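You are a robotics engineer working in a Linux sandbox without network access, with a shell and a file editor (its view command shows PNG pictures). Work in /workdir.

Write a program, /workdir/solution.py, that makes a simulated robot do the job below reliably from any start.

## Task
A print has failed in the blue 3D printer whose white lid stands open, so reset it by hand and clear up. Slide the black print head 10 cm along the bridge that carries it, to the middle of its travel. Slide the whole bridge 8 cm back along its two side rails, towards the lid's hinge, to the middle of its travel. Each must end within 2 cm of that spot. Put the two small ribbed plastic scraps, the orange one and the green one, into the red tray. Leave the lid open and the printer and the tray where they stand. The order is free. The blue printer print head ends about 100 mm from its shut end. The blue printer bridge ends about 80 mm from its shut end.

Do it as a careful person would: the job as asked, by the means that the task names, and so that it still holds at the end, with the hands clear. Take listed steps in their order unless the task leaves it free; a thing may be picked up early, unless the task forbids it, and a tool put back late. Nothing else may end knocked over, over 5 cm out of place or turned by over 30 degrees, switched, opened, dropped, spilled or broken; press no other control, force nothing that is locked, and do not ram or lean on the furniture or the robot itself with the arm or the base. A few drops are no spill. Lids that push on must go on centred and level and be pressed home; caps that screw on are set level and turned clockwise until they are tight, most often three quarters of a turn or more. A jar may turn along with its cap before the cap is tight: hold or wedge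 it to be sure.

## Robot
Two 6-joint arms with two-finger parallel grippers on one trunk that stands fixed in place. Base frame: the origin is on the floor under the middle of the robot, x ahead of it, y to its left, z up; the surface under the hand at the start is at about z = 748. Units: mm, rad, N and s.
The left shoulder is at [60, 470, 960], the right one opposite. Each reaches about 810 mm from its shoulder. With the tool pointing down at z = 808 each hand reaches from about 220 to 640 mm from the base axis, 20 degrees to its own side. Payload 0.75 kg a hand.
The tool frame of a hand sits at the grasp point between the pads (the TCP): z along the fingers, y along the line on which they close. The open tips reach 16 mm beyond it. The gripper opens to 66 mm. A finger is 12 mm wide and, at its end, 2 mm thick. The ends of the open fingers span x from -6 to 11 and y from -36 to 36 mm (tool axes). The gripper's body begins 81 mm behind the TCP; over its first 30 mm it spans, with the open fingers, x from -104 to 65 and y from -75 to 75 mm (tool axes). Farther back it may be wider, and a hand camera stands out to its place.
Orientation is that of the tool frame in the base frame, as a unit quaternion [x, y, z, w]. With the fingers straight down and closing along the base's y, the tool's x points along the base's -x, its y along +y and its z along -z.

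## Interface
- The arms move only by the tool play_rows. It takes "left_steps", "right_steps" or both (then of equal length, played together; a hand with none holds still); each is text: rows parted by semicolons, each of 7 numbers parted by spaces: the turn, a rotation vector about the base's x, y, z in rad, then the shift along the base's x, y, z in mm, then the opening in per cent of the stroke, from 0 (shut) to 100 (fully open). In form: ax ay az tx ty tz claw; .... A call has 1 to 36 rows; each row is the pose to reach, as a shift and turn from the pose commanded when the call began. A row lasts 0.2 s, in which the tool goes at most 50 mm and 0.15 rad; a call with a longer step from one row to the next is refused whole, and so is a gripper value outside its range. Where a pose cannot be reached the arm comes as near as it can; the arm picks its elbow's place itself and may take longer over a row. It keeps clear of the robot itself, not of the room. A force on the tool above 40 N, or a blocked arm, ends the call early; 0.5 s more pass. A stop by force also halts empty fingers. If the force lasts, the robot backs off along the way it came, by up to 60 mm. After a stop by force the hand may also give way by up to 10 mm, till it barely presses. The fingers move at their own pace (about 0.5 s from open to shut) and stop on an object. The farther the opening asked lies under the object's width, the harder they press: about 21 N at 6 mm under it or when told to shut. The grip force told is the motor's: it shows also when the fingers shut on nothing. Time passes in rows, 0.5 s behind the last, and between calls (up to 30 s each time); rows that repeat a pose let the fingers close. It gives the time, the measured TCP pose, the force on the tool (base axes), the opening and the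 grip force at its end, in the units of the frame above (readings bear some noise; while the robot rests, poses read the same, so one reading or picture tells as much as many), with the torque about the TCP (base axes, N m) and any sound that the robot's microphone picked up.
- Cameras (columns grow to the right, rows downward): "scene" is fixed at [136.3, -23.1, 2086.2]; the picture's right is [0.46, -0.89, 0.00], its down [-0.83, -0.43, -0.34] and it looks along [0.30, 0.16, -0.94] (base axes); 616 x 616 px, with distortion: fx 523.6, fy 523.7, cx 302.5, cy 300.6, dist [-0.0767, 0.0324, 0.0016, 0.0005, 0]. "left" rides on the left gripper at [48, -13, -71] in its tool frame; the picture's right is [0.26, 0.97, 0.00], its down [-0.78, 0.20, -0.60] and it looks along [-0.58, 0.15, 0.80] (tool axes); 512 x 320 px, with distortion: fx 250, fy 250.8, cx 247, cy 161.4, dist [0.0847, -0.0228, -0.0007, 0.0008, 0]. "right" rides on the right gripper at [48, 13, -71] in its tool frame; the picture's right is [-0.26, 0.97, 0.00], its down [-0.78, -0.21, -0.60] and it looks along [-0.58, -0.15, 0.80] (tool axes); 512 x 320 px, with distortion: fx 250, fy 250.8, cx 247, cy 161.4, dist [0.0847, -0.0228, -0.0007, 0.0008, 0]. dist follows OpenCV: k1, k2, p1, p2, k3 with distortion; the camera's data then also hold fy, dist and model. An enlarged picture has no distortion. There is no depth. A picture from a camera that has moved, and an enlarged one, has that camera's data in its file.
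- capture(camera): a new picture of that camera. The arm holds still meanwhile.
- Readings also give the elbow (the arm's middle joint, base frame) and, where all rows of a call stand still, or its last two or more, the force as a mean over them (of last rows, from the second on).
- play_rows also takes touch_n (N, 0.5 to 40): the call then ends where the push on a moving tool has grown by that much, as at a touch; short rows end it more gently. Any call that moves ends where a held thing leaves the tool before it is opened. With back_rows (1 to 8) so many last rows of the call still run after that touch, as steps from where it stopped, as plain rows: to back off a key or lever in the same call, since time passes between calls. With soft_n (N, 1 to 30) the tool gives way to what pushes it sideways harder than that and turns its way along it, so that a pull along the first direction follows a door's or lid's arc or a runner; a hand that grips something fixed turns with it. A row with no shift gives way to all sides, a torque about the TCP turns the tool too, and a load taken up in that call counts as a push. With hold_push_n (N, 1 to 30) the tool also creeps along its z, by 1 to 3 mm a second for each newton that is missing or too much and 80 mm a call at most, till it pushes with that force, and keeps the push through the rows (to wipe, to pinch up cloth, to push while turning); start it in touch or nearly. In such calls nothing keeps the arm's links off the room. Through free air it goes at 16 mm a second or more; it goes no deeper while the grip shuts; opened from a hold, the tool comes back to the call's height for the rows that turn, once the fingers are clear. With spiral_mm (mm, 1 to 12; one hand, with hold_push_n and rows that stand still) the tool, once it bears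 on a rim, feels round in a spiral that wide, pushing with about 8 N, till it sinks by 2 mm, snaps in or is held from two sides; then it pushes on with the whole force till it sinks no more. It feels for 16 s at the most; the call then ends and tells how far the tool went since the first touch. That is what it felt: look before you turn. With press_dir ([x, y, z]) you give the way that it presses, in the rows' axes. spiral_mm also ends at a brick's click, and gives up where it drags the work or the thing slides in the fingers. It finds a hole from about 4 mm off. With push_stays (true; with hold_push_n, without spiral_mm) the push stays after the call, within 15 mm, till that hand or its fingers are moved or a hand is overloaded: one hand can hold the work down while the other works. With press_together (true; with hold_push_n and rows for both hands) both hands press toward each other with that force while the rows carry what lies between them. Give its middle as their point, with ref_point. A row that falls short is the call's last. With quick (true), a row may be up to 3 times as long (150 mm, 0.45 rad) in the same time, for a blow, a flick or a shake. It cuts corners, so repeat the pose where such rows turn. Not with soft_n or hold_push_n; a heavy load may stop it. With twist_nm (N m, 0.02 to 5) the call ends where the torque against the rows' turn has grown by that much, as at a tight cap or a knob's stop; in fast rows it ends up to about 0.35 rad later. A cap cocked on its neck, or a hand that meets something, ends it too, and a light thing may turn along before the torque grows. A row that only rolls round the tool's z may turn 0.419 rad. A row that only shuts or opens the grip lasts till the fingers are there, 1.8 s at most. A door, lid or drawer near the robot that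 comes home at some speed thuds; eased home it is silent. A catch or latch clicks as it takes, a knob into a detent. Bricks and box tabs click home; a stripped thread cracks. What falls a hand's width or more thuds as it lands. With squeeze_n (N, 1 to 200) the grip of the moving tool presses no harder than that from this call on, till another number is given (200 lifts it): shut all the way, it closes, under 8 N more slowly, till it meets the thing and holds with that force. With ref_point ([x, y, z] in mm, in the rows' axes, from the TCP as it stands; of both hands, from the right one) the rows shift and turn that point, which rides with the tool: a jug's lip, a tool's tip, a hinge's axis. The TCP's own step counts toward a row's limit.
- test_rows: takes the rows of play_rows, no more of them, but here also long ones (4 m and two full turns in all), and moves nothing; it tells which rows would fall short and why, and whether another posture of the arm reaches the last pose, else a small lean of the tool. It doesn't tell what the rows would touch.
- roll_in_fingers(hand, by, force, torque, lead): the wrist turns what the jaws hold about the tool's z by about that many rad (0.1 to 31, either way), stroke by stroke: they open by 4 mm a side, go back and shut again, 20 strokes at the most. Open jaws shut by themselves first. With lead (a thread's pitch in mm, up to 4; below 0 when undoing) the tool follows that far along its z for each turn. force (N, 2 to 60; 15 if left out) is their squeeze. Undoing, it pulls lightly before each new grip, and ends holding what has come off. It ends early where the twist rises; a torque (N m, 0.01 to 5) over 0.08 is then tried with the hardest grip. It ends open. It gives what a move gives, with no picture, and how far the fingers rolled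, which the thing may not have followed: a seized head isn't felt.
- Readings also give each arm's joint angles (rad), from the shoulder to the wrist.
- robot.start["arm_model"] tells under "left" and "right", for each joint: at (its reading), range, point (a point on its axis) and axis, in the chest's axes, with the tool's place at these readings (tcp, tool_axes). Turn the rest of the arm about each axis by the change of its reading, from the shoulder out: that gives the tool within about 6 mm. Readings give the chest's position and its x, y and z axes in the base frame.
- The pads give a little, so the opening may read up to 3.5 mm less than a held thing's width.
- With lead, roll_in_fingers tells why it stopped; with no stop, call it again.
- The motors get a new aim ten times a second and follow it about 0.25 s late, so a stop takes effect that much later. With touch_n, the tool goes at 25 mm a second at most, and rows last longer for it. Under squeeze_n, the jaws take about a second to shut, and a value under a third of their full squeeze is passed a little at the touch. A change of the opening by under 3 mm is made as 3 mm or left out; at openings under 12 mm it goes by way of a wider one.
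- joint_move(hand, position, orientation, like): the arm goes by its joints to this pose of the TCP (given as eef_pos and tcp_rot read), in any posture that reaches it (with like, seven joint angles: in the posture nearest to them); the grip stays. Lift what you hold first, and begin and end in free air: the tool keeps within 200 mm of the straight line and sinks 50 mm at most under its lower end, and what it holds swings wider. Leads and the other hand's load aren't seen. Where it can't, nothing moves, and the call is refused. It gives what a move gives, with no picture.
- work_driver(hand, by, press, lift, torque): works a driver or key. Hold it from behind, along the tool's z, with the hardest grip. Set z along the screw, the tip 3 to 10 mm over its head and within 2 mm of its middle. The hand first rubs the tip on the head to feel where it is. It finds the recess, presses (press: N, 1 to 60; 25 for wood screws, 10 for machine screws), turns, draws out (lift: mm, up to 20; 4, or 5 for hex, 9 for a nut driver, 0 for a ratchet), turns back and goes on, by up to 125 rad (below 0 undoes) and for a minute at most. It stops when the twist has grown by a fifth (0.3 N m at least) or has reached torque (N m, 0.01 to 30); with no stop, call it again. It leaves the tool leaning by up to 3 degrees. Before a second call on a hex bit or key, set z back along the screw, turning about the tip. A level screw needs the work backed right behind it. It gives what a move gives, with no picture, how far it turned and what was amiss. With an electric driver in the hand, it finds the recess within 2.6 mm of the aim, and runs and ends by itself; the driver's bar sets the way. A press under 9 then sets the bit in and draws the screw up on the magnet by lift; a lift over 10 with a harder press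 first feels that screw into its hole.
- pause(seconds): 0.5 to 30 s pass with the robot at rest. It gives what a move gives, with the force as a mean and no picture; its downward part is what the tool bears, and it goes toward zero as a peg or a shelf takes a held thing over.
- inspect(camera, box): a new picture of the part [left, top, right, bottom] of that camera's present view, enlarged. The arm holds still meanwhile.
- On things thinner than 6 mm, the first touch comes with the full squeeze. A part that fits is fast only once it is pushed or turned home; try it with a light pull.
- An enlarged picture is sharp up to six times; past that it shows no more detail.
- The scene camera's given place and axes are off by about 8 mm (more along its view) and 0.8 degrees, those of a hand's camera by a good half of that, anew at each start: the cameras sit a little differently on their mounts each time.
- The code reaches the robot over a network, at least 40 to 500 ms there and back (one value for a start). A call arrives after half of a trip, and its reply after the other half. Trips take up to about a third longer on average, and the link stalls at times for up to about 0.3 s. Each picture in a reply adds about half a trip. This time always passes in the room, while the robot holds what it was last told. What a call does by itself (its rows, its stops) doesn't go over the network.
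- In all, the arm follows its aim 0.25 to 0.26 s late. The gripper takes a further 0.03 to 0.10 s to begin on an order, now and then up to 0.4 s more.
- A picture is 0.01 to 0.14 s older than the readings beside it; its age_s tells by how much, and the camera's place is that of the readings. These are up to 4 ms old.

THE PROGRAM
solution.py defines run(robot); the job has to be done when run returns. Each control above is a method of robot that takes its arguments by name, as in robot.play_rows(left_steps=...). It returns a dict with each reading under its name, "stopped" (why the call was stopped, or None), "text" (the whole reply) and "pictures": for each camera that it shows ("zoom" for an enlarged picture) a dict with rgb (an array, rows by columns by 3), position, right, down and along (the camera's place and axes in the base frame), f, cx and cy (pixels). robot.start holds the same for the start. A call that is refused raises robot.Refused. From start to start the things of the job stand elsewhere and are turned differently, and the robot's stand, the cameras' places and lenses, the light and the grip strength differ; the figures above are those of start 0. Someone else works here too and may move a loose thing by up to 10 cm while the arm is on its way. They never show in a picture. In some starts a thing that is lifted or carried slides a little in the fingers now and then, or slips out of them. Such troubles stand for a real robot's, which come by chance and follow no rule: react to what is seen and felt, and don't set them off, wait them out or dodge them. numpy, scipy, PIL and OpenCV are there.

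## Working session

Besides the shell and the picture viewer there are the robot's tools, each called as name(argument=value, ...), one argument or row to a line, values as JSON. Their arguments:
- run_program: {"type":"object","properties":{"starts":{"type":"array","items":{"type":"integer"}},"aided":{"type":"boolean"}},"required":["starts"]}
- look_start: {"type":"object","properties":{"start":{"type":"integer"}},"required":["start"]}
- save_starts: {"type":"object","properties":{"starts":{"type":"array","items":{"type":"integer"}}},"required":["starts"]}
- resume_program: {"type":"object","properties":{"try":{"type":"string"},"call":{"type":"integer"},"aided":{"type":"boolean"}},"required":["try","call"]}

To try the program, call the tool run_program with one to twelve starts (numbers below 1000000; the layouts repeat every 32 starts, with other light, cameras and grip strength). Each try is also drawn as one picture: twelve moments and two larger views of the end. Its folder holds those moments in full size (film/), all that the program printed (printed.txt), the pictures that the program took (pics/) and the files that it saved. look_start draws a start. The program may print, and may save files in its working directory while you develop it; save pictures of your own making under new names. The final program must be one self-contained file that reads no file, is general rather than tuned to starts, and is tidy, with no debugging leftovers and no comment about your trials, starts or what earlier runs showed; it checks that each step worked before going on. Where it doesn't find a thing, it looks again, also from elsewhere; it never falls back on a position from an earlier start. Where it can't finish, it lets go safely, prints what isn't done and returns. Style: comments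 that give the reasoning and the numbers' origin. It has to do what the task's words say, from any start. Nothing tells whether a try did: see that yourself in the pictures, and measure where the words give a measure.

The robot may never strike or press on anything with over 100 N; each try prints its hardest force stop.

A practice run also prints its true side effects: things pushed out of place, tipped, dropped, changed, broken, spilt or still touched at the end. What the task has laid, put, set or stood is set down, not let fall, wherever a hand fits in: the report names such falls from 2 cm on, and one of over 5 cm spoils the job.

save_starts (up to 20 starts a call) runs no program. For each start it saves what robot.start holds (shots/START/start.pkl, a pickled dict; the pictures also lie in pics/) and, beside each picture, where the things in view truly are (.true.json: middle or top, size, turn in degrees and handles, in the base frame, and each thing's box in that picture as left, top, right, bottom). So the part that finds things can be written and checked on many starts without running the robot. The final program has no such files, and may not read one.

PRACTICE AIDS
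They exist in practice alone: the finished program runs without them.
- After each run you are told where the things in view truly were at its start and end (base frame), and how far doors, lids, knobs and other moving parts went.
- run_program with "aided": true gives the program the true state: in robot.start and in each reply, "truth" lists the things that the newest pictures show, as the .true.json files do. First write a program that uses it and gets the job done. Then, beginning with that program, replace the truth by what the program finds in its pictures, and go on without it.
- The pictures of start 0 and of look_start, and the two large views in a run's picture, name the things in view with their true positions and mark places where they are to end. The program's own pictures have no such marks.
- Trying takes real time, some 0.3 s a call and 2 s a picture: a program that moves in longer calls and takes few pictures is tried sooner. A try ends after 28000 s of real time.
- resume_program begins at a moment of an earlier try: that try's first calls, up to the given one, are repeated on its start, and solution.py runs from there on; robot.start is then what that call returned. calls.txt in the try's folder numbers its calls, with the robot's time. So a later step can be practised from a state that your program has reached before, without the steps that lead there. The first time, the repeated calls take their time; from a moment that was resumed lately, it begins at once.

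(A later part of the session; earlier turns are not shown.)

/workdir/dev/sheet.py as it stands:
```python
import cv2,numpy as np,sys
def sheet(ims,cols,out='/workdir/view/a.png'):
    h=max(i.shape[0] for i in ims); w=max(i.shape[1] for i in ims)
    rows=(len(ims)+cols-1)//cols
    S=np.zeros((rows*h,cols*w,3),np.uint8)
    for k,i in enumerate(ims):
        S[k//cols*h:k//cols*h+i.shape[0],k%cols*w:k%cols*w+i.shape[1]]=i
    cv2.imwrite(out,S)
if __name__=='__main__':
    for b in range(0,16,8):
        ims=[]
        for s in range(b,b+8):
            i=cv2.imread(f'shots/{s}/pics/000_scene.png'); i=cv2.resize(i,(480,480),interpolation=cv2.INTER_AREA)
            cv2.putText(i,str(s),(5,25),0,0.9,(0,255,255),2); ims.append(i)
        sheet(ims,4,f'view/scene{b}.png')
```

```bash
cd /workdir && cat src/p4.py
```

```text
# ---------------------------------------------------------------------------------------------
# The job

COLOURS = ("orange", "green")
PINCH = np.array([3.0, 0.0, 9.0])   # a scrap's middle in tool axes, with the tips on the table
FINGERTIP = np.array([3.0, 0.0, 17.0])
CARRY_HEIGHT = 54.0                 # just over the tray's rim, so that a slip is a short fall


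class Job:
    def __init__(self, robot):
        self.robot = robot
        self.left, self.right = self.arms = [Arm(robot, "left"), Arm(robot, "right")]
        self.scene, self.scene_error = View(robot.start["pictures"]["scene"]), np.zeros(6)
        self.printer, self.tray, self.scraps = None, None, {}

    def room(self, without=None):
        """All that is known to be in the way, but for the scrap that is being handled."""
        room, printer, tray = Room(), self.printer, self.tray
        room.add((-300, -620, 0), (175, 620, 840), 45)                      # the robot's beam
        for arm in self.arms:
            room.add((-65, -65, -200), (65, 65, 55), 45, arm.shoulder)
        # The table is set 8 mm low, as fingertips may touch it.
        room.add((0, -2000, 0), (2000, 2000, printer.foot[2] - 8), 30)
        room.add((*-PRINTER.half, 0), (*PRINTER.half, PRINTER.high), 50, printer.foot, printer.axes)
        room.add(*LID_BOX, 60, printer.to_base(LID_HINGE), printer.axes @ LID_AXES)
        if tray is not None:
            for axis, side in itertools.product((0, 1), (-1, 1)):
                wall = np.array([[*-TRAY.half, 0], [*TRAY.half, TRAY.high]])
                wall[:, axis] = np.sort(side * (TRAY.half[axis] - np.array([0, TRAY_FLOOR])))
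                room.add(*wall, 14, tray.foot, tray.axes)
        for colour, scrap in self.scraps.items():
            if colour != without:
                room.add(scrap.size * [-0.5, -0.5, 0], scrap.size * [0.5, 0.5, 1], 25,
                         scrap.foot, scrap.axes)
        return room

    def park(self, arm):
        """Draws the hand in, turned away from the printer."""
        posture = np.array([-1.2 if arm is self.left else 0.0, *FOLDED, 0.0])
        _, _, position, axes = arm.forward(posture)
        if length(position - arm.position) > 130:
            arm.travel(self.room(), position, axes, tolerance=60)

    # The printer

    def locate_printer(self):
        hand_views = [arm.view(self.robot.start["pictures"][arm.hand]) for arm in self.arms]
        fit = fit_printer(self.scene, find_printer(self.scene, hand_views))
        if fit is None:
            raise Trouble("the printer is not in view")
        self.printer = fit[0]
        print('printer', self.printer.pose * [1, 1, 1, 57.3])  #DEV
        for spot, tilt in (((-270, 60, 520), 15), ((-170, 50, 500), 15)):
            self.left.travel(self.room(), self.printer.to_base(spot),
                             tool_axes(self.printer.yaw, np.radians(tilt)))
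            self.look_at_printer()
        arm, axes = self.left, tool_axes(self.printer.yaw, 0.15)
        position = self.printer.to_base(POST) - axes @ FINGERTIP
        arm.grip(0)
        arm.travel(self.room(), position + 30 * UP, axes)
        height = arm.lower(position, axes, 12)
        self.printer.set_height(self.printer.foot[2] + height - position[2])
        print('printer touched', self.printer.pose * [1, 1, 1, 57.3])  #DEV
        arm.withdraw()
        arm.grip(FULL_OPENING)

    def look_at_printer(self):
        fit = fit_printer(self.left.look(), self.printer)
        if fit is None:
            print('no fit')  #DEV
            return np.zeros(6)
        self.printer, view = fit
        print('printer', self.printer.pose * [1, 1, 1, 57.3], 'cam', view.change * np.repeat([1, 57.3], 3), 'mount', self.left.mount)  #DEV
        return view.change

    def gantry_pose(self, spot, least_tilt):
        """The most upright grip from above, across the bridge, that the left arm reaches."""
        tilt, skew = np.radians(grid(np.arange(least_tilt, 59, 2), (0, -5, -10, 5))).T
        axes = tool_axes(self.printer.yaw + skew, tilt)
        position = self.printer.to_base(spot)
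        _, spare = self.left.inverse(position + 3 * UP, axes)
        costs = tilt + abs(skew) + 3 * np.maximum(0, 0.15 - spare) + 0.4 * np.maximum(0, 0.3 - spare)
        best = np.argmin(costs)
        print('gantry', np.degrees([tilt[best], skew[best]]), 'spare %.2f' % spare[best])  #DEV
        return costs[best], position, axes[best]

    def slide(self, spot, least_tilt, opening, shifts):
        arm = self.left
        _, position, axes = self.gantry_pose(spot, least_tilt)
        above = 25 * UP - 25 * axes[:, 2]
        arm.travel(self.room(), position + above, axes, tolerance=5)
        for _ in range(3):
            error = self.look_at_printer()
            position = self.printer.to_base(spot) - error[:3]
            if length(position + above - arm.position) < 10:
                break
            arm.settle(position + above, axes, 4)
        arm.grip(opening)
        arm.settle(position, axes, 4)
        arm.look()  #DEV
        arm.grip(0, 7 if least_tilt > 30 else 200)
        print('width', arm.width)  #DEV
        start = arm.position
        go = arm.drag if least_tilt > 30 else lambda p: arm.move(p, axes, pace=8, free=False)
        for shift in shifts:
            aim = goal = start + self.printer.axes @ [*shift, 0]
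            for _ in range(3):
                if length((goal - arm.position)[:2]) > 4:
                    go(aim)
                    aim = aim + np.clip(goal - arm.position, -12, 12) * [1, 1, 0]
        arm.look()  #DEV
        moved = (arm.position - start) @ self.printer.axes
        print('moved', moved)  #DEV
        arm.grip(opening)
        arm.withdraw()
        arm.grip(FULL_OPENING)
        return moved[:2]

    def reset_printer(self):
        head = HEAD_GOAL + HEAD_TRAVEL
        stop = min((HEAD_GOAL[1], 55.0), key=lambda y: self.gantry_pose((head[0] - 15, y, 340), 40)[0] + y / 500)
        head = head + self.slide((-35, head[1] - 6, 340), 30, 54, [(0, stop - head[1])]) * [0, 1]
        self.look_at_printer()
        miss = HEAD_GOAL - head
        head = head + self.slide((head[0] - 15, head[1] - 2, 348), 40, 66, [miss * [1, 0], miss])
        print('head', head)  #DEV
        self.look_at_printer()
        self.left.travel(self.room(), self.printer.to_base((-20, 30, 440)), tool_axes(self.printer.yaw, np.radians(25)))
        self.look_at_printer()

    # The scraps

    def align_scene(self):
        """Learns the scene camera's error from the printer, which the hand has seen closely."""
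        fit = fit_printer(self.enlarge(PRINTER.corners), self.printer)
        if fit is not None:
            self.scene_error = fit[1].change

    def enlarge(self, corners):
        """A new scene picture of just these points of the printer's frame."""
        pixels = self.scene.project(self.printer.to_base(corners))
        limit = np.array(self.scene.clear.shape[::-1])
        half = min(np.ptp(pixels, axis=0).max() / 2 + 15, limit.min() / 2)
        middle = np.clip((pixels.min(0) + pixels.max(0)) / 2, half, limit - half)
        box = [int(value) for value in (*(middle - half), *(middle + half))]
        picture = self.robot.inspect(camera="scene", box=box)["pictures"]["zoom"]
        return View(picture).moved(self.scene_error)

    def note(self, view):
        """Takes the places of the tray and the scraps from a view, as far as it shows them."""
        fit = find_tray(view, self.printer)
        if fit is not None:
            self.tray, view = fit
            print('tray', self.tray.pose * [1, 1, 1, 57.3])  #DEV
        for colour in COLOURS:
            scrap = find_scrap(view, self.printer, self.tray, colour)
            if scrap is not None:
                self.scraps[colour] = scrap
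                print(colour, scrap.pose * [1, 1, 1, 57.3], scrap.size, 'scale %.2f misfit %.3f' % (scrap.scale, scrap.misfit))  #DEV

    def look_down_at(self, spot):
        """A picture of a spot on the table by the hand that gets there best."""
        offers = []
        for arm in self.arms:
            heading, tilt, distance = grid(np.arange(-1.0, 1.1, 0.25), (0, 0.2, 0.4, 0.6, 0.8),
                                           (150, 220, 300)).T
            axes = tool_axes(arm.heading(spot) + heading, tilt)
            positions = spot - distance[:, None] * (axes @ [-0.15, 0, 1])
            costs = arm.strain(self.room(), positions, axes, FULL_OPENING) + tilt - distance / 400
            best = np.argmin(costs)
            offers.append((costs[best], arm, positions[best], axes[best]))
        _, arm, position, axes = min(offers, key=lambda offer: offer[0])
        self.take_turn(arm)
        arm.travel(self.room(), position, axes, tolerance=30)
        return arm.look()

    def take_turn(self, arm):
        self.park(self.right if arm is self.left else self.left)

    def search(self, colour):
        """Finds the tray and a scrap anew: with the scene camera, or else with the hands'."""
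        last = self.scraps.pop(colour, None)
        for arm in self.arms:
            self.park(arm)
        self.note(self.enlarge(box_corners((-300, -680, 0), (260, -180, 40))))
        spots = [thing.foot for thing in (last, self.tray) if thing is not None]
        spots.extend(self.printer.to_base(grid((-170, 0), (-280, -430, -600), [0])))
        while self.tray is None or colour not in self.scraps:
            if not spots:
                raise Trouble(f"the tray or the {colour} scrap is not to be found")
            self.note(self.look_down_at(spots.pop(0)))
        return self.scraps[colour]

    def best_grasp(self, arm, colour, like, loyalty):
        """Cost and pose of the best grip on two sides of a scrap, preferably like given axes."""
        scrap, room = self.scraps[colour], self.room(colour)
        side, skew, tilt, lean = np.radians(grid(range(0, 360, 90), (-15, 0, 15),
                                                 range(-30, 56, 5), (-16, -8, 0, 8, 16))).T
        axes = tool_axes(scrap.yaw + side + skew, tilt, lean)
        positions = scrap.foot + 8 * UP - axes @ PINCH
        offsets = [-distance * axes[..., 2] for distance in (0, 25, 50, 120)] + [CARRY_HEIGHT * UP]
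        costs = (np.mean([arm.strain(room, positions + offset, axes, FULL_OPENING)
                          for offset in offsets], 0)
                 + 2 * abs(skew) + 8 * lean ** 2 + 0.3 * tilt ** 2 + 0.1 * abs(np.sin(side))
                 + loyalty * length(to_rotvec(axes @ like.T)))
        best = np.argmin(costs)
        print('grasp', arm.hand, 'cost %.2f' % costs[best], np.degrees([side[best], skew[best], tilt[best], lean[best]]))  #DEV
        return costs[best], positions[best], axes[best]

    def best_release(self, arm, colour, spots, spot_costs, hold=None):
        """Cost and pose for setting a scrap down on one of the spots, and the gap left under it
        where the tray's rim stops the hand. hold is the scrap's axes in the tool's."""
        size, room = self.scraps[colour].size, self.room(colour)
        index, heading, tilt, roll = grid(range(len(spots)), np.arange(-0.9, 1.0, 0.3),
                                          (0, 0.2, 0.4, 0.55, 0.7, 0.85, 1.0),
                                          np.arange(-1.5, 1.6, 0.5)).T
        index = np.intp(index)
        axes = tool_axes(arm.heading(spots[index]) + heading, tilt, roll=roll)
        upright = np.tile(UP, (len(axes), 1)) if hold is None else (axes @ hold)[:, 2]
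        lowest = spots[index] + np.outer(abs(upright) @ size / 2, UP) - axes @ PINCH
        above = lowest + (CARRY_HEIGHT - TRAY_FLOOR) * UP
        fixed = (spot_costs[index] + arm.strain(room, above, axes, 36) + 0.3 * tilt ** 2
                 + 0.05 * abs(roll) + 2 * (1 - upright[:, 2]))
        best = np.inf, lowest[0], axes[0], 0.0
        for gap in range(0, 37, 6):
            worth = np.flatnonzero(fixed + gap / 12 < best[0])
            costs = (fixed[worth] + gap / 12
                     + arm.strain(room, lowest[worth] + gap * UP, axes[worth], 36))
            if len(worth) and costs.min() < best[0]:
                i = worth[np.argmin(costs)]
                best = costs.min(), lowest[i] + gap * UP, axes[i], gap
        if np.isfinite(best[0]): print('release', arm.hand, 'cost %.2f' % best[0], 'gap', best[3], self.tray.to_local(spots[index[i]])[:2], np.degrees([heading[i], tilt[i], roll[i], np.arccos(min(1, upright[i, 2]))]), 'bend %.2f' % (arm.inverse(best[1], best[2])[0][2] - KINK), room.freedom(*arm.balls(arm.inverse(best[1], best[2])[0], 36))[3:] * room.berths[3:])  #DEV
        return best

    def tray_spots(self):
        """Spots on the tray's floor, and a cost for being near its walls."""
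        spots = grid(np.linspace(-60, 60, 7), np.linspace(-40, 40, 5), [TRAY_FLOOR])
        to_wall = TRAY.half - np.abs(spots[:, :2])
        return self.tray.to_base(spots), np.sum((np.maximum(0, 55 - to_wall) / 50) ** 2, 1)

    def relay_spots(self, taker, colour):
        """Spots on the table, clear of its edge and the cord, and their cost for the taker."""
        spots = self.printer.to_base(grid(range(-190, 1, 45), range(-700, -319, 40), [0]))
        axes = tool_axes(taker.heading(spots), 0.25)
        return spots, (taker.strain(self.room(colour), spots + 17 * UP, axes, 2 * FULL_OPENING)
                       + length(spots - taker.shoulder) / 200)

    def pick(self, arm, colour, like):
        """Goes to a scrap by the hand's camera, grips and lifts it. Gives its axes in the tool's."""
        arm.grip(FULL_OPENING)
        cost, position, axes = self.best_grasp(arm, colour, like, 0.3)
        for distance in (120, 50, 50, 50, 50):
            arm.travel(self.room(colour), position - distance * axes[:, 2], axes, distance / 8)
            scrap = find_scrap(arm.look(), self.printer, self.tray, colour)
            if scrap is None:
                raise Trouble(f"the {colour} scrap is no longer there")
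            print(colour, scrap.pose * [1, 1, 1, 57.3], scrap.size, 'scale %.2f misfit %.3f' % (scrap.scale, scrap.misfit), 'mount', arm.mount)  #DEV
            self.scraps[colour] = scrap
            cost, position, axes = self.best_grasp(arm, colour, axes, 1.0)
            if np.isinf(cost):
                raise Trouble(f"the {colour} scrap is out of this hand's reach")
            if (length(position - 50 * axes[:, 2] - arm.position) < 14
                    and length(to_rotvec(axes @ arm.axes.T)) < 0.25):
                break
        else:
            raise Trouble(f"the hand does not get over the {colour} scrap")
        arm.lower(position, axes, 5)
        arm.look()  #DEV
        arm.grip(0)
        hold = axes.T @ scrap.axes
        self.check_hold(arm)
        arm.settle(arm.position + CARRY_HEIGHT * UP, axes, 5)
        self.check_hold(arm)
        return hold

    @staticmethod
    def check_hold(arm):
        if not SCRAP_SIZE.min() - 6 < arm.width < SCRAP_SIZE.max() + 10:
            raise Trouble("the scrap is not in the fingers")

    def set_down(self, arm, colour, spots, hold):
        cost, position, axes, gap = self.best_release(arm, colour, *spots, hold)
        if np.isinf(cost):
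            raise Trouble("there is no place for the scrap within reach")
        above = position + (CARRY_HEIGHT - TRAY_FLOOR - gap) * UP
        arm.travel(self.room(colour), above, axes, 5, pace=20)
        self.check_hold(arm)
        arm.look()  #DEV
        if gap:
            arm.settle(position, axes, 4)
        else:
            arm.lower(position, axes, 5)
        arm.look()  #DEV
        arm.grip(arm.width + 16)
        arm.settle(above, axes, 12)
        arm.grip(FULL_OPENING)
        arm.travel(self.room(), above - 50 * axes[:, 2], axes)
        self.note(arm.look())

    def move_scrap(self, colour):
        """Takes a scrap to the tray, or to where the arm that reaches the tray can take it."""
        plans = []
        releases = {arm: self.best_release(arm, colour, *self.tray_spots()) for arm in self.arms}
        for arm in self.arms:
            grasp_cost = self.best_grasp(arm, colour, releases[arm][2], 0.0)[0]
            plans.extend((grasp_cost + releases[taker][0] + 2.5 * (taker is not arm), arm, taker)
                         for taker in self.arms)
        cost, arm, taker = min(plans, key=lambda plan: plan[0])
        if np.isinf(cost):
            raise Trouble(f"the tray or the {colour} scrap is out of reach")
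        self.take_turn(arm)
        hold = self.pick(arm, colour, releases[arm][2])
        spots = self.tray_spots() if taker is arm else self.relay_spots(taker, colour)
        self.set_down(arm, colour, spots, hold)

    def clear_up(self, colour):
        for _ in range(5):
            if in_tray(self.tray, self.search(colour).foot):
                return
            try:
                self.move_scrap(colour)
            except Trouble as trouble:
                print(f"Trying again: {trouble}")
                self.let_go()
        raise Trouble("it did not get there")

    def let_go(self):
        for arm in self.arms:
            if arm.claw < 100:
                arm.grip(FULL_OPENING)
            if self.room().freedom(*arm.balls(arm.posture, arm.width)).min() < 0.4:
                arm.withdraw()


def run(robot):
    job = Job(robot)
    job.locate_printer()
    try:
        job.reset_printer()
    except Trouble as trouble:
        print(trouble)
        job.let_go()
    job.park(job.left)
    job.align_scene()
    for colour in COLOURS:
        try:
            job.clear_up(colour)
        except Trouble as trouble:
            print(trouble)
```

```bash
cd /workdir && cat dev/wrap.py dev/only_printer.py show.sh dev/logs.py dev/lib.py dev/data.py; ls dev runs
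```

```text
# ---- dev recorder (never part of the final file)
import pickle as _pk, time as _tm, traceback as _tb
np.set_printoptions(precision=1, suppress=True, linewidth=200)
_LOG = []; _TRUTH = {}
_run = run
class _Spy:
    def __init__(s, r): s.r = r; s.start = r.start; s.Refused = r.Refused; s.last = r.start; s.n = 0; s.np = 0; s.note(r.start)
    def note(s, rep):
        for x in rep.get('truth') or []:
            if 'now' in x: _TRUTH[x['name']] = x['now']
    def play_rows(s, **k):
        s.n += 1; s.last = rep = s.r.play_rows(**k); return rep
    def _pic(s, rep, name, cam):
        s.n += 1; s.note(rep)
        _LOG.append(dict(cam=cam, pic=rep['pictures'][name], truth=rep.get('truth'), read={k: v for k, v in s.last.items() if k not in ('pictures', 'truth')}, by=[f.name for f in _tb.extract_stack()[-7:-2]]))
        print(f'  #{s.n} pic{len(_LOG)-1} {cam}', [(k[13:], v) for k, v in _TRUTH.items() if k[13:16] in ('pri', 'bri', 'lif')] if cam == 'left' else '')
        return rep
    def capture(s, camera): return s._pic(s.r.capture(camera=camera), camera, camera)
    def inspect(s, camera, box): return s._pic(s.r.inspect(camera=camera, box=box), 'zoom', camera)
_follow = Arm.follow
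def _f(self, postures, pace, free=True):
    try: _follow(self, postures, pace, free)
    finally:
        p = self.forward(postures[-1])[2]; r = self.robot.last
        print(f'  #{self.robot.n} {self.hand[0]} {_tb.extract_stack()[-3].name[:9]:9s} to', p.round(0), 'err', self.position - p, 'way', ''.join('+' if c > 0 else '-' for c in postures[-1] - postures[-2]),
              'lead', np.int32(1000 * (self.aim - self.posture)), 'F', np.int32(r[self.hand + '_force']), 'w', self.width, 'bend %.2f' % (self.posture[2] - KINK))
Arm.follow = _f
def run(robot):
    spy = _Spy(robot); t = _tm.process_time()
    try: _run(spy)
    except Exception: print(_tb.format_exc())
    print('calls', spy.n, 'pics', len(_LOG), 't', spy.last['t'], 'cpu %.0f' % (_tm.process_time() - t))
    _pk.dump((robot.start, _LOG), open('log.pkl', 'wb'))
    print(' ' * 3000)
COLOURS = ()
#!/bin/bash
sed "s/  */ /g; s/('print head', //; s/('bridge', //; s/('lift frame', //; s/, ('print button', -0.0)//; s/\[ /[/g; s/\. /  /g; s/\.\]/]/g; s/  */ /g; s/(the readings.*//" /workdir/runs/$1/printed.txt | cut -c1-${2:-150}
from lib import *
def getlog(d):
    st,L=pickle.load(open(f'/workdir/runs/{d}/log.pkl','rb')); return st,L
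def raw(e): return np.uint8(e['pic']['rgb'][...,::-1]).copy()
if __name__=='__main__':
    ims=[]
    for a in sys.argv[1:]:
        d,ks=a.split(':'); st,L=getlog(d)
        for k in ks.split(','):
            im=raw(L[int(k)])
            if im.shape[0]>320: im=cv2.resize(im,(320,320),interpolation=cv2.INTER_AREA)
            ims.append(label(im,f'{d[4:]} {k}'))
    sheet(ims,3)
class Rb: pass
def replay(d):
    """views of a run as the program would have built them"""
    st,L=getlog(d); r=Rb(); r.start=st; A={h:Arm(r,h) for h in('left','right')}
    V0={h:A[h].view(st['pictures'][h]) for h in A}
    for e in L:
        if e['cam']=='scene': e['view']=View(e['pic'])
        else:
            a=A[e['cam']]; a.read(e['read']); e['view']=a.view(e['pic']); e['p'],e['R'],e['w'],e['mount']=a.position,a.axes,a.width,a.mount
    return st,V0,L
def tplace(d):
    s=int(d.split('start')[1])
    t=truth(s); return Place([*t['c'],t['z'],t['yaw']])
import sys,time,glob; sys.path.insert(0,'/workdir/dev')
from data import *
from sheet import sheet
exec(''.join(open(f).read() for f in sorted(glob.glob('/workdir/src/p?.py'))))
np.set_printoptions(precision=1,suppress=True,linewidth=200)
wrapd=lambda a,p=180:(a+p/2)%p-p/2
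def img(v): return np.uint8(v.rgb[...,::-1]).copy()
def dots(im,v,pts,col=(0,255,255),r=1):
    for u in v.project(pts):
        if np.abs(u).max()<5000: cv2.circle(im,(int(round(u[0])),int(round(u[1]))),r,col,-1)
    return im
def draw(im,v,prism,place,col=(0,255,255)):
    return dots(im,v,place.to_base(prism.outline(place.to_local(v.eye),10)[0]),col)
def label(im,t): cv2.putText(im,str(t),(5,im.shape[0]-8),0,.6,(0,255,255),1); return im
def tpose(d,h): return np.array(d[h+'_eef_pos']),Rotation.from_quat(d[h+'_tcp_rot']).as_matrix()
def hview(pic,p,R,width=66,mount=np.zeros(3),grow=14):
    v=View(pic,p,R@mount)
    for side in(-1,1): v.clear=v.clear&~v.cover(p+(FINGER+[0,width/2,0])*[1,side,1]@R.T,grow)
    return v
import json,pickle,os,numpy as np
def starts(): return sorted(int(s) for s in os.listdir('/workdir/shots') if os.path.exists(f'/workdir/shots/{s}/start.pkl'))
def load(s): return pickle.load(open(f'/workdir/shots/{s}/start.pkl','rb'))
def things(s):
    T={}
    for c in('scene','left','right'):
        for x in json.load(open(f'/workdir/shots/{s}/pics/000_{c}.true.json'))['things']:
            T.setdefault((x['name'],tuple(x['centre'])),x)
    return list(T.values())
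def truth(s):
    T=things(s); g=lambda n:[x for x in T if x['name']==n]
    h=g('blue printer print head')[0]; b=g('blue printer bridge')[0]
    d=np.array(h['centre'])-b['centre']
    yaw=0.5*(np.arctan2(d[1],d[0])-np.arctan2(4.8,129))+0.5*np.arcsin(-h['axis'][1])
    R=np.array([[np.cos(yaw),-np.sin(yaw)],[np.sin(yaw),np.cos(yaw)]])
    c=np.array(b['centre'][:2])-R@[6,87]
    tr=g('reject tray')[0]
    return dict(c=c,yaw=yaw,R=R,z=tr['foot_top_z'][0],head=np.array(h['centre']),tray=tr,scraps=g('support scrap'),printer=g('blue printer'),lid=g('blue printer lid'),hnow=h['now'],bnow=b['now'])
dev:
colstats.py
data.py
e1.py
e2.py
e2_0.pkl
e3.py
e4.py
k0.py
lib.py
logs.py
mounts.pkl
only_printer.py
rect.py
sheet.py
t_bias.py
t_dims.py
t_finger.py
t_finger2.py
t_plan.py
t_reach.py
t_reach2.py
t_rect.py
t_scene.py
t_show.py
wrap.py
x1.py

runs:
003_start11
003_start6
006_start25
007_start0
008_start11
008_start7
009_start7
010_start0
010_start4
011_start1
011_start10
011_start11
011_start15
011_start21
011_start30
011_start4
011_start6
012_start21
013_start10
013_start15
013_start5
013_start6
```

```bash
cd /workdir && ./show.sh runs/013_start6 220 | tail -50
```

```text
sed: can't read /workdir/runs/runs/013_start6/printed.txt: No such file or directory
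```

```bash
cd /workdir && for s in 6 15 5 10; do echo == $s; ./show.sh 013_start$s 170 | tail -32 | head -30; done
```

```text
== 6
 #15 l settle to [558 631 1135] err [2.2 1.1 4.3] way ++--++ lead [-3 11 -41 9 18 -6] F [-19 -7 -13] w 65.9 bend 0.84
 #16 pic2 left [0.0), 160.0), 0.6)]
printer [605.9 547.1 748.8 0.2] cam [0.1 -0.9 -0.5 2.5 0.7 -2.6] mount [0.8 1.6 1.6]
 #18 l settle to [570 633 1089] err [-2.9 0.7 -14.5] way -++--+ lead [-9 4 -6 11 1 -15] F [4 0 7] w 54.0 bend 1.00
 #19 l settle to [570 633 1089] err [3.7 1.1 7.6] way ---++- lead [-8 -16 -6 11 -1 -10] F [-14 -4 -10] w 54.0 bend 0.94
 #20 l settle to [570 633 1089] err [1.3 1.1 -0.7] way +-+--- lead [-4 -25 5 9 -5 -14] F [14 6 8] w 54.0 bend 0.96
 #21 pic3 left [0.0), 160.0), 0.6)]
width 31.8
 #23 l <lambda> to [572 554 1087] err [1.7 2.2 -1 ] way --++-- lead [-11 -29 7 8 2 -8] F [29 6 10] w 31.4 bend 1.10
 #24 pic4 left [0.0), 82.4), 0.9)]
moved [1.7 -77.8 -1 ]
 #26 l settle to [572 554 1132] err [-1.1 -0.9 -7.1] way -+-++- lead [-7 4 -27 14 13 -15] F [-18 -3 -11] w 53.6 bend 0.93
 #28 pic5 left [0.0), 82.3), 0.9)]
printer [605.7 547.2 748.7 0.3] cam [0.3 0.2 2.5 2.8 1.2 -2.2] mount [0.9 1.6 1 ]
gantry [50 0] spare 0.18
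 #29 l slide to [707 559 1138] err [-1.9 1.9 -1.4] way -+---- lead [-13 18 -55 18 9 -18] F [-26 -4 -11] w 65.5 bend 0.52
 #30 pic6 left [0.0), 82.3), 0.9)]
printer [605.8 547 748.7 0.2] cam [-0.1 0.2 0.5 2.3 1.2 -0.4] mount [0.9 1.6 1 ]
 #32 l settle to [726 559 1096] err [-2.8 -0.1 -8.3] way -+-+-+ lead [-13 27 -30 15 16 -17] F [4 2 12] w 65.5 bend 0.58
 #33 l settle to [726 559 1096] err [6.5 -1 5.9] way -+-++- lead [-8 4 -42 11 13 -13] F [-31 -3 -13] w 65.9 bend 0.49
 #34 l settle to [726 559 1096] err [-1.3 0.1 -10.1] way +-+-++ lead [-2 -24 -20 9 17 -9] F [30 5 8] w 65.5 bend 0.57
 #35 pic7 left [0.0), 80.9), 3.0)]
width 41.4
 #37 l slide to [622 563 1084] err [32.3 -1.8 0.6] way +--++- lead [0 0 0 0 0 0] F [4 0 4] w 45.9 bend 0.54
stopped in row 13 (left hand): the force on the tool passed its limit at 40 N 
 #39 l settle to [623 556 1135] err [3.9 -0.1 16.3] way ----+- lead [-1 -43 31 3 -7 0] F [-3 0 -10] w 65.5 bend 0.46
 #40 l settle to [623 556 1135] err [-0.8 -0.6 21.6] way +-++-+ lead [-1 -46 51 9 -15 2] F [30 6 18] w 65.5 bend 0.47
 #41 l settle to [623 556 1135] err [0.5 -0.8 11.5] way +++--+ lead [0 -35 32 8 -7 -3] F [29 4 15] w 65.5 bend 0.53
 #43 l park to [108 347 1137] err [-0.4 5.4 10.2] way --+--- lead [-3 -15 54 -3 -13 2] F [3 -5 10] w 65.5 bend 1.68
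 #44 pic8 scene 
== 15
 #16 l slide to [512 252 1127] err [0.8 3.4 -3.3] way -+-+-- lead [6 0 -5 -7 -22 4] F [-13 7 -8] w 66.0 bend 0.99
 #17 pic2 left [0.0), 160.0), 0.6)]
printer [552.8 163.3 740.2 -4.2] cam [0.4 0.4 3 4.6 -2.6 -3.3] mount [-4.9 0 3.9]
 #19 l settle to [524 251 1077] err [0.2 -1.3 -3 ] way ++++-- lead [11 0 7 -12 -13 13] F [2 -2 6] w 53.9 bend 1.14
 #20 pic3 left [0.0), 160.0), 0.6)]
width 31.3
 #22 l <lambda> to [522 214 1073] err [0.1 4.5 -0.4] way -+-++- lead [4 6 -17 -26 -5 16] F [-14 13 -6] w 31.3 bend 1.06
 #23 l <lambda> to [522 209 1073] err [-0.1 3.8 -1.5] way -+--+- lead [2 4 -18 -25 -5 12] F [-17 12 -7] w 30.7 bend 1.05
 #24 pic4 left [0.0), 119.9), 1.0)]
moved [-0.1 -37.2 -1.5]
 #26 l settle to [520 209 1120] err [-0.6 -0.8 -3.7] way -+--++ lead [7 -1 -13 -18 -4 12] F [-16 10 -12] w 53.6 bend 0.85
 #28 pic5 left [0.0), 119.9), 1.0)]
printer [552.5 163.8 740.1 -4.1] cam [0.5 -0.3 2.6 4.5 -2.7 -2.7] mount [-5 -0.2 3.9]
gantry [50 0] spare 0.15
 #29 l slide to [657 209 1129] err [-0.5 1.5 -1.1] way ++-+-+ lead [8 4 -29 -13 -6 19] F [-23 13 -11] w 65.7 bend 0.47
 #30 pic6 left [0.0), 119.9), 1.0)]
printer [551.9 163.6 740 -4.1] cam [0.6 0.5 4.5 5.1 -2.2 -1.1] mount [-5 -0.2 3.9]
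 #32 l settle to [675 207 1083] err [0.9 -1.1 -6.7] way ++++-- lead [10 -5 8 -14 -8 12] F [6 -4 9] w 65.7 bend 0.54
 #33 l settle to [675 207 1083] err [0.7 -0.2 -6 ] way +-+--- lead [11 -41 10 -20 -14 18] F [20 -10 8] w 65.7 bend 0.54
 #34 l settle to [675 207 1083] err [0.4 -1.5 -6.2] way +-+--+ lead [12 -51 13 -15 -20 11] F [0 0 -5] w 65.7 bend 0.54
 #35 pic7 left [0.0), 119.9), 1.1)]
width 42.5
 #37 l slide to [577 216 1077] err [7.9 4.8 5.7] way ----++ lead [-4 -61 1 -18 0 9] F [22 -7 0] w 47.1 bend 0.49
 #38 l slide to [569 211 1077] err [15.1 8.4 7.3] way -+--+- lead [0 0 0 0 0 0] F [21 -12 16] w 47.7 bend 0.46
stopped in row 3 (left hand): the force on the tool passed its limit at 40 N 
 #40 l settle to [555 236 1134] err [-2.2 1.4 28.5] way ---+++ lead [1 -38 36 0 -24 4] F [-4 3 -11] w 66.0 bend 0.39
 #41 l settle to [555 236 1134] err [0.9 -1.7 11.4] way -+++-- lead [2 -7 54 0 -28 -3] F [4 -2 8] w 66.0 bend 0.42
 #42 l settle to [555 236 1134] err [0.9 -1.3 -5.8] way --++-- lead [4 -18 40 2 -18 0] F [14 -7 12] w 66.0 bend 0.47
 #43 l park to [108 347 1137] err [-1.8 3.9 6.5] way --+-+- lead [-27 -5 48 7 -18 -11] F [4 -5 7] w 66.0 bend 1.70
 #44 pic8 scene 
== 5
gantry [48 0] spare 0.22
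gantry [30 0] spare 0.79
 #15 l slide to [497 250 1133] err [1.1 0.4 -1.1] way -+-+-- lead [0 14 -26 -1 1 -2] F [-14 9 -9] w 65.5 bend 1.02
 #16 pic2 left [0.0), 160.0), 0.5)]
printer [542.4 162.5 746.3 -1.2] cam [0.2 1.9 3.5 0.7 -0 -2 ] mount [-6.1 2.4 7 ]
 #18 l settle to [509 247 1083] err [-0 3.7 -10.4] way ++++-- lead [5 8 -8 -6 6 3] F [1 -1 7] w 53.6 bend 1.17
 #19 l settle to [509 247 1083] err [1.6 -2.2 -0.3] way ----++ lead [-2 -20 -16 -2 8 2] F [-4 4 -8] w 53.6 bend 1.14
 #20 pic3 left [0.0), 160.0), 0.5)]
width 31.5
 #22 l <lambda> to [510 209 1083] err [0.6 1.9 -0.3] way -+-++- lead [-4 10 -19 -7 8 -3] F [-13 14 0] w 31.5 bend 1.04
 #23 pic4 left [0.0), 121.5), 0.7)]
moved [0.5 -34.6 -0.3]
 #25 l settle to [510 209 1132] err [-0.5 -0.5 -3.8] way -+--++ lead [-1 7 -25 -4 9 -2] F [-17 12 -12] w 53.6 bend 0.83
 #27 pic5 left [0.0), 121.2), 0.7)]
printer [542.1 161.8 746.1 -1.2] cam [0.3 1.5 4.9 0.8 0.4 -2.1] mount [-6.1 2.4 7 ]
gantry [48 0] spare 0.17
 #28 l slide to [645 215 1136] err [0.6 0.1 -4.2] way ++-+-+ lead [5 7 -37 -7 11 15] F [-25 13 -12] w 65.5 bend 0.45
 #29 pic6 left [0.0), 121.2), 0.7)]
printer [542.4 160.9 746.1 -1.3] cam [-0.4 1.4 2 1.5 0.1 1.1] mount [-6.1 2.4 7 ]
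 #31 l settle to [664 212 1092] err [-0.8 -0.5 -5.9] way ++++-- lead [5 4 -15 -4 8 10] F [3 -2 7] w 65.5 bend 0.52
 #32 l settle to [664 212 1092] err [1 -0.7 -3.4] way +--+-+ lead [5 -11 -41 -7 14 14] F [-12 6 -7] w 65.5 bend 0.52
 #33 pic7 left [0.0), 121.2), 0.7)]
width 43.1
 #35 l slide to [566 214 1092] err [44.5 2.4 3.8] way ----++ lead [0 0 0 0 0 0] F [4 -4 5] w 46.9 bend 0.48
stopped in row 12 (left hand): the force on the tool passed its limit at 40 N 
 #37 l settle to [583 232 1143] err [3.1 0.9 20 ] way ----++ lead [-3 -50 33 -3 -7 -11] F [1 -1 -8] w 65.7 bend 0.42
 #38 l settle to [583 232 1143] err [-1.4 2.8 21.5] way --++-- lead [-7 -42 33 -5 -1 -18] F [28 -15 18] w 65.7 bend 0.44
 #39 l settle to [583 232 1143] err [-1 0.5 3.9] way -+++-- lead [-7 6 14 -6 9 -13] F [-5 4 0] w 65.7 bend 0.50
 #40 l park to [108 347 1137] err [-0.4 6.9 15 ] way --+-++ lead [-36 -2 50 3 -18 -20] F [3 -6 8] w 65.7 bend 1.67
 #41 pic8 scene 
== 10
 #19 pic3 left [0.0), 160.0), 0.6)]
width 30.3
 #21 l <lambda> to [522 213 1079] err [0.4 6.3 -0.5] way -+-++- lead [1 1 -10 -22 -5 13] F [-14 12 -6] w 30.3 bend 1.04
 #22 l <lambda> to [521 207 1079] err [0.3 4 -0.7] way -+---- lead [4 1 -9 -23 -16 13] F [-17 12 -6] w 30.3 bend 1.02
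 #23 pic4 left [0.0), 116.1), 0.9)]
moved [0.1 -38.8 -0.7]
 #25 l settle to [522 209 1128] err [-0.3 0.7 -2.4] way -+--++ lead [6 0 -13 -13 3 14] F [-16 12 -12] w 54.0 bend 0.81
 #27 pic5 left [0.0), 116.1), 0.9)]
printer [550.6 161.1 746.2 -6.7] cam [0.6 2.4 6.6 4.3 -0.9 -1.8] mount [-2 4.4 3.3]
gantry [52 0] spare 0.18
 #28 l slide to [656 200 1135] err [1 2.6 -2 ] way ++-+-+ lead [10 0 -13 -11 -13 14] F [-21 11 -9] w 65.9 bend 0.49
 #29 pic6 left [0.0), 116.1), 0.9)]
printer [550.4 160.6 746.1 -6.8] cam [0.1 1 3.3 4.6 -0.9 -0.2] mount [-2 4.4 3.3]
 #31 l settle to [675 196 1091] err [0.4 0.9 -2.4] way ++++-- lead [10 -2 0 -16 -14 14] F [3 -2 8] w 65.9 bend 0.55
 #32 pic7 left [0.0), 116.1), 0.9)]
width 42.2
 #34 l slide to [578 211 1086] err [8.1 7.1 -4.7] way ----++ lead [-5 -46 0 -28 8 7] F [22 -7 2] w 45.5 bend 0.52
 #35 l slide to [570 204 1086] err [2.7 7.7 -1.5] way ---++- lead [-6 -32 -10 -16 -6 5] F [-23 17 -20] w 45.5 bend 0.49
 #36 l slide to [576 203 1086] err [-1.4 -2.5 -1.4] way -+-+-- lead [7 -6 -9 -7 -20 2] F [-17 10 0] w 45.5 bend 0.45
 #37 l slide to [574 170 1086] err [-1.4 -2.8 -2.2] way -+-+-- lead [8 -10 -2 -8 -24 0] F [-25 17 -5] w 45.5 bend 0.41
 #38 pic8 left [94.7), 75.1), 2.7)]
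moved [-101.1 -44.2 -2.2]
 #40 l settle to [548 185 1135] err [2.1 -1 -5.7] way +---++ lead [10 -51 7 -16 -12 7] F [5 -2 -3] w 65.9 bend 0.39
head [33.9 8.6]
 #42 pic9 left [94.7), 76.5), 2.8)]
printer [550.4 159.6 746 -6.9] cam [-0.1 2.1 3.2 4.5 -1.4 2 ] mount [-2 4.4 3.3]
the left arm does not reach that far
 #43 l settle to [518 207 1180] err [0.3 0.3 3.8] way ---+++ lead [7 -47 10 -15 -7 9] F [12 -7 2] w 65.9 bend 0.38
 #44 l park to [108 347 1137] err [-2.8 3.2 8.5] way --+-+- lead [13 -9 12 -16 2 9] F [4 -5 6] w 65.9 bend 1.69
 #45 pic10 scene 
```

```bash
cd /workdir/dev && python logs.py 013_start10:0,1,2,5,6,7,8,9 011_start4:9 && cat sheet.py
```

```text
Traceback (most recent call last):
  File "/workdir/dev/logs.py", line 10, in <module>
    im=raw(L[int(k)])
           ~^^^^^^^^
IndexError: list index out of range
```

View /workdir/view/a.png

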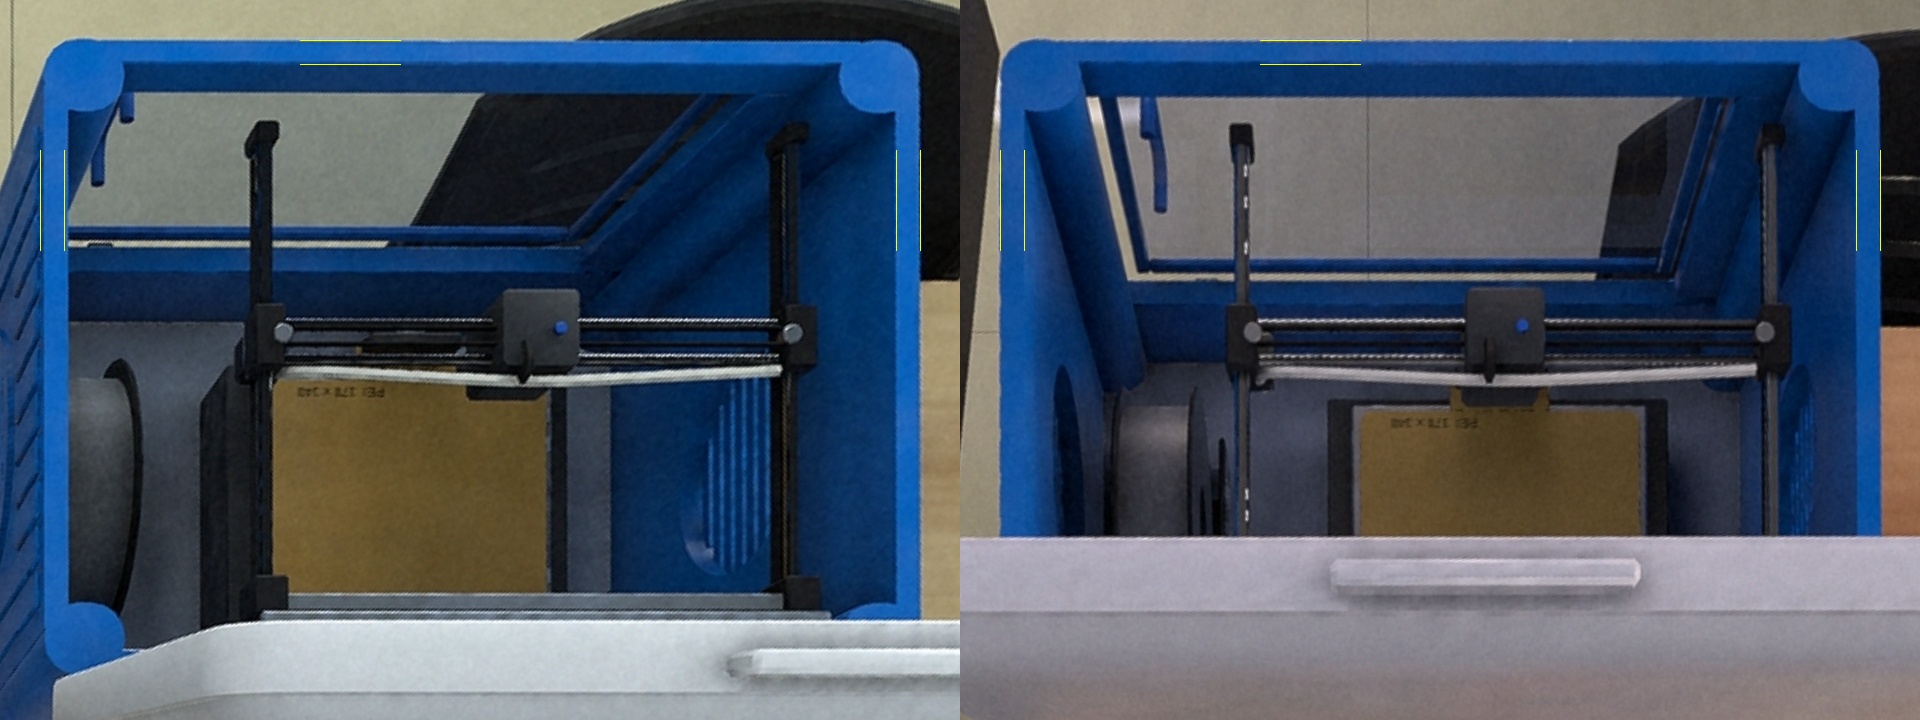

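View /workdir/start0/pics/000_scene.png

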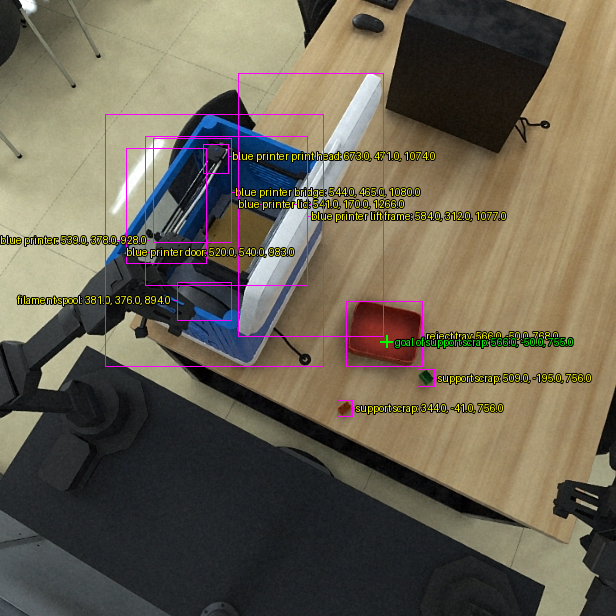

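```bash
cd /workdir/dev && python logs.py 013_start10:0,1,2,5,6,7,8,9 013_start6:7 && cat sheet.py
```

```text
import cv2,numpy as np,sys
def sheet(ims,cols,out='/workdir/view/a.png'):
    h=max(i.shape[0] for i in ims); w=max(i.shape[1] for i in ims)
    rows=(len(ims)+cols-1)//cols
    S=np.zeros((rows*h,cols*w,3),np.uint8)
    for k,i in enumerate(ims):
        S[k//cols*h:k//cols*h+i.shape[0],k%cols*w:k%cols*w+i.shape[1]]=i
    cv2.imwrite(out,S)
if __name__=='__main__':
    for b in range(0,16,8):
        ims=[]
        for s in range(b,b+8):
            i=cv2.imread(f'shots/{s}/pics/000_scene.png'); i=cv2.resize(i,(480,480),interpolation=cv2.INTER_AREA)
            cv2.putText(i,str(s),(5,25),0,0.9,(0,255,255),2); ims.append(i)
        sheet(ims,4,f'view/scene{b}.png')
```

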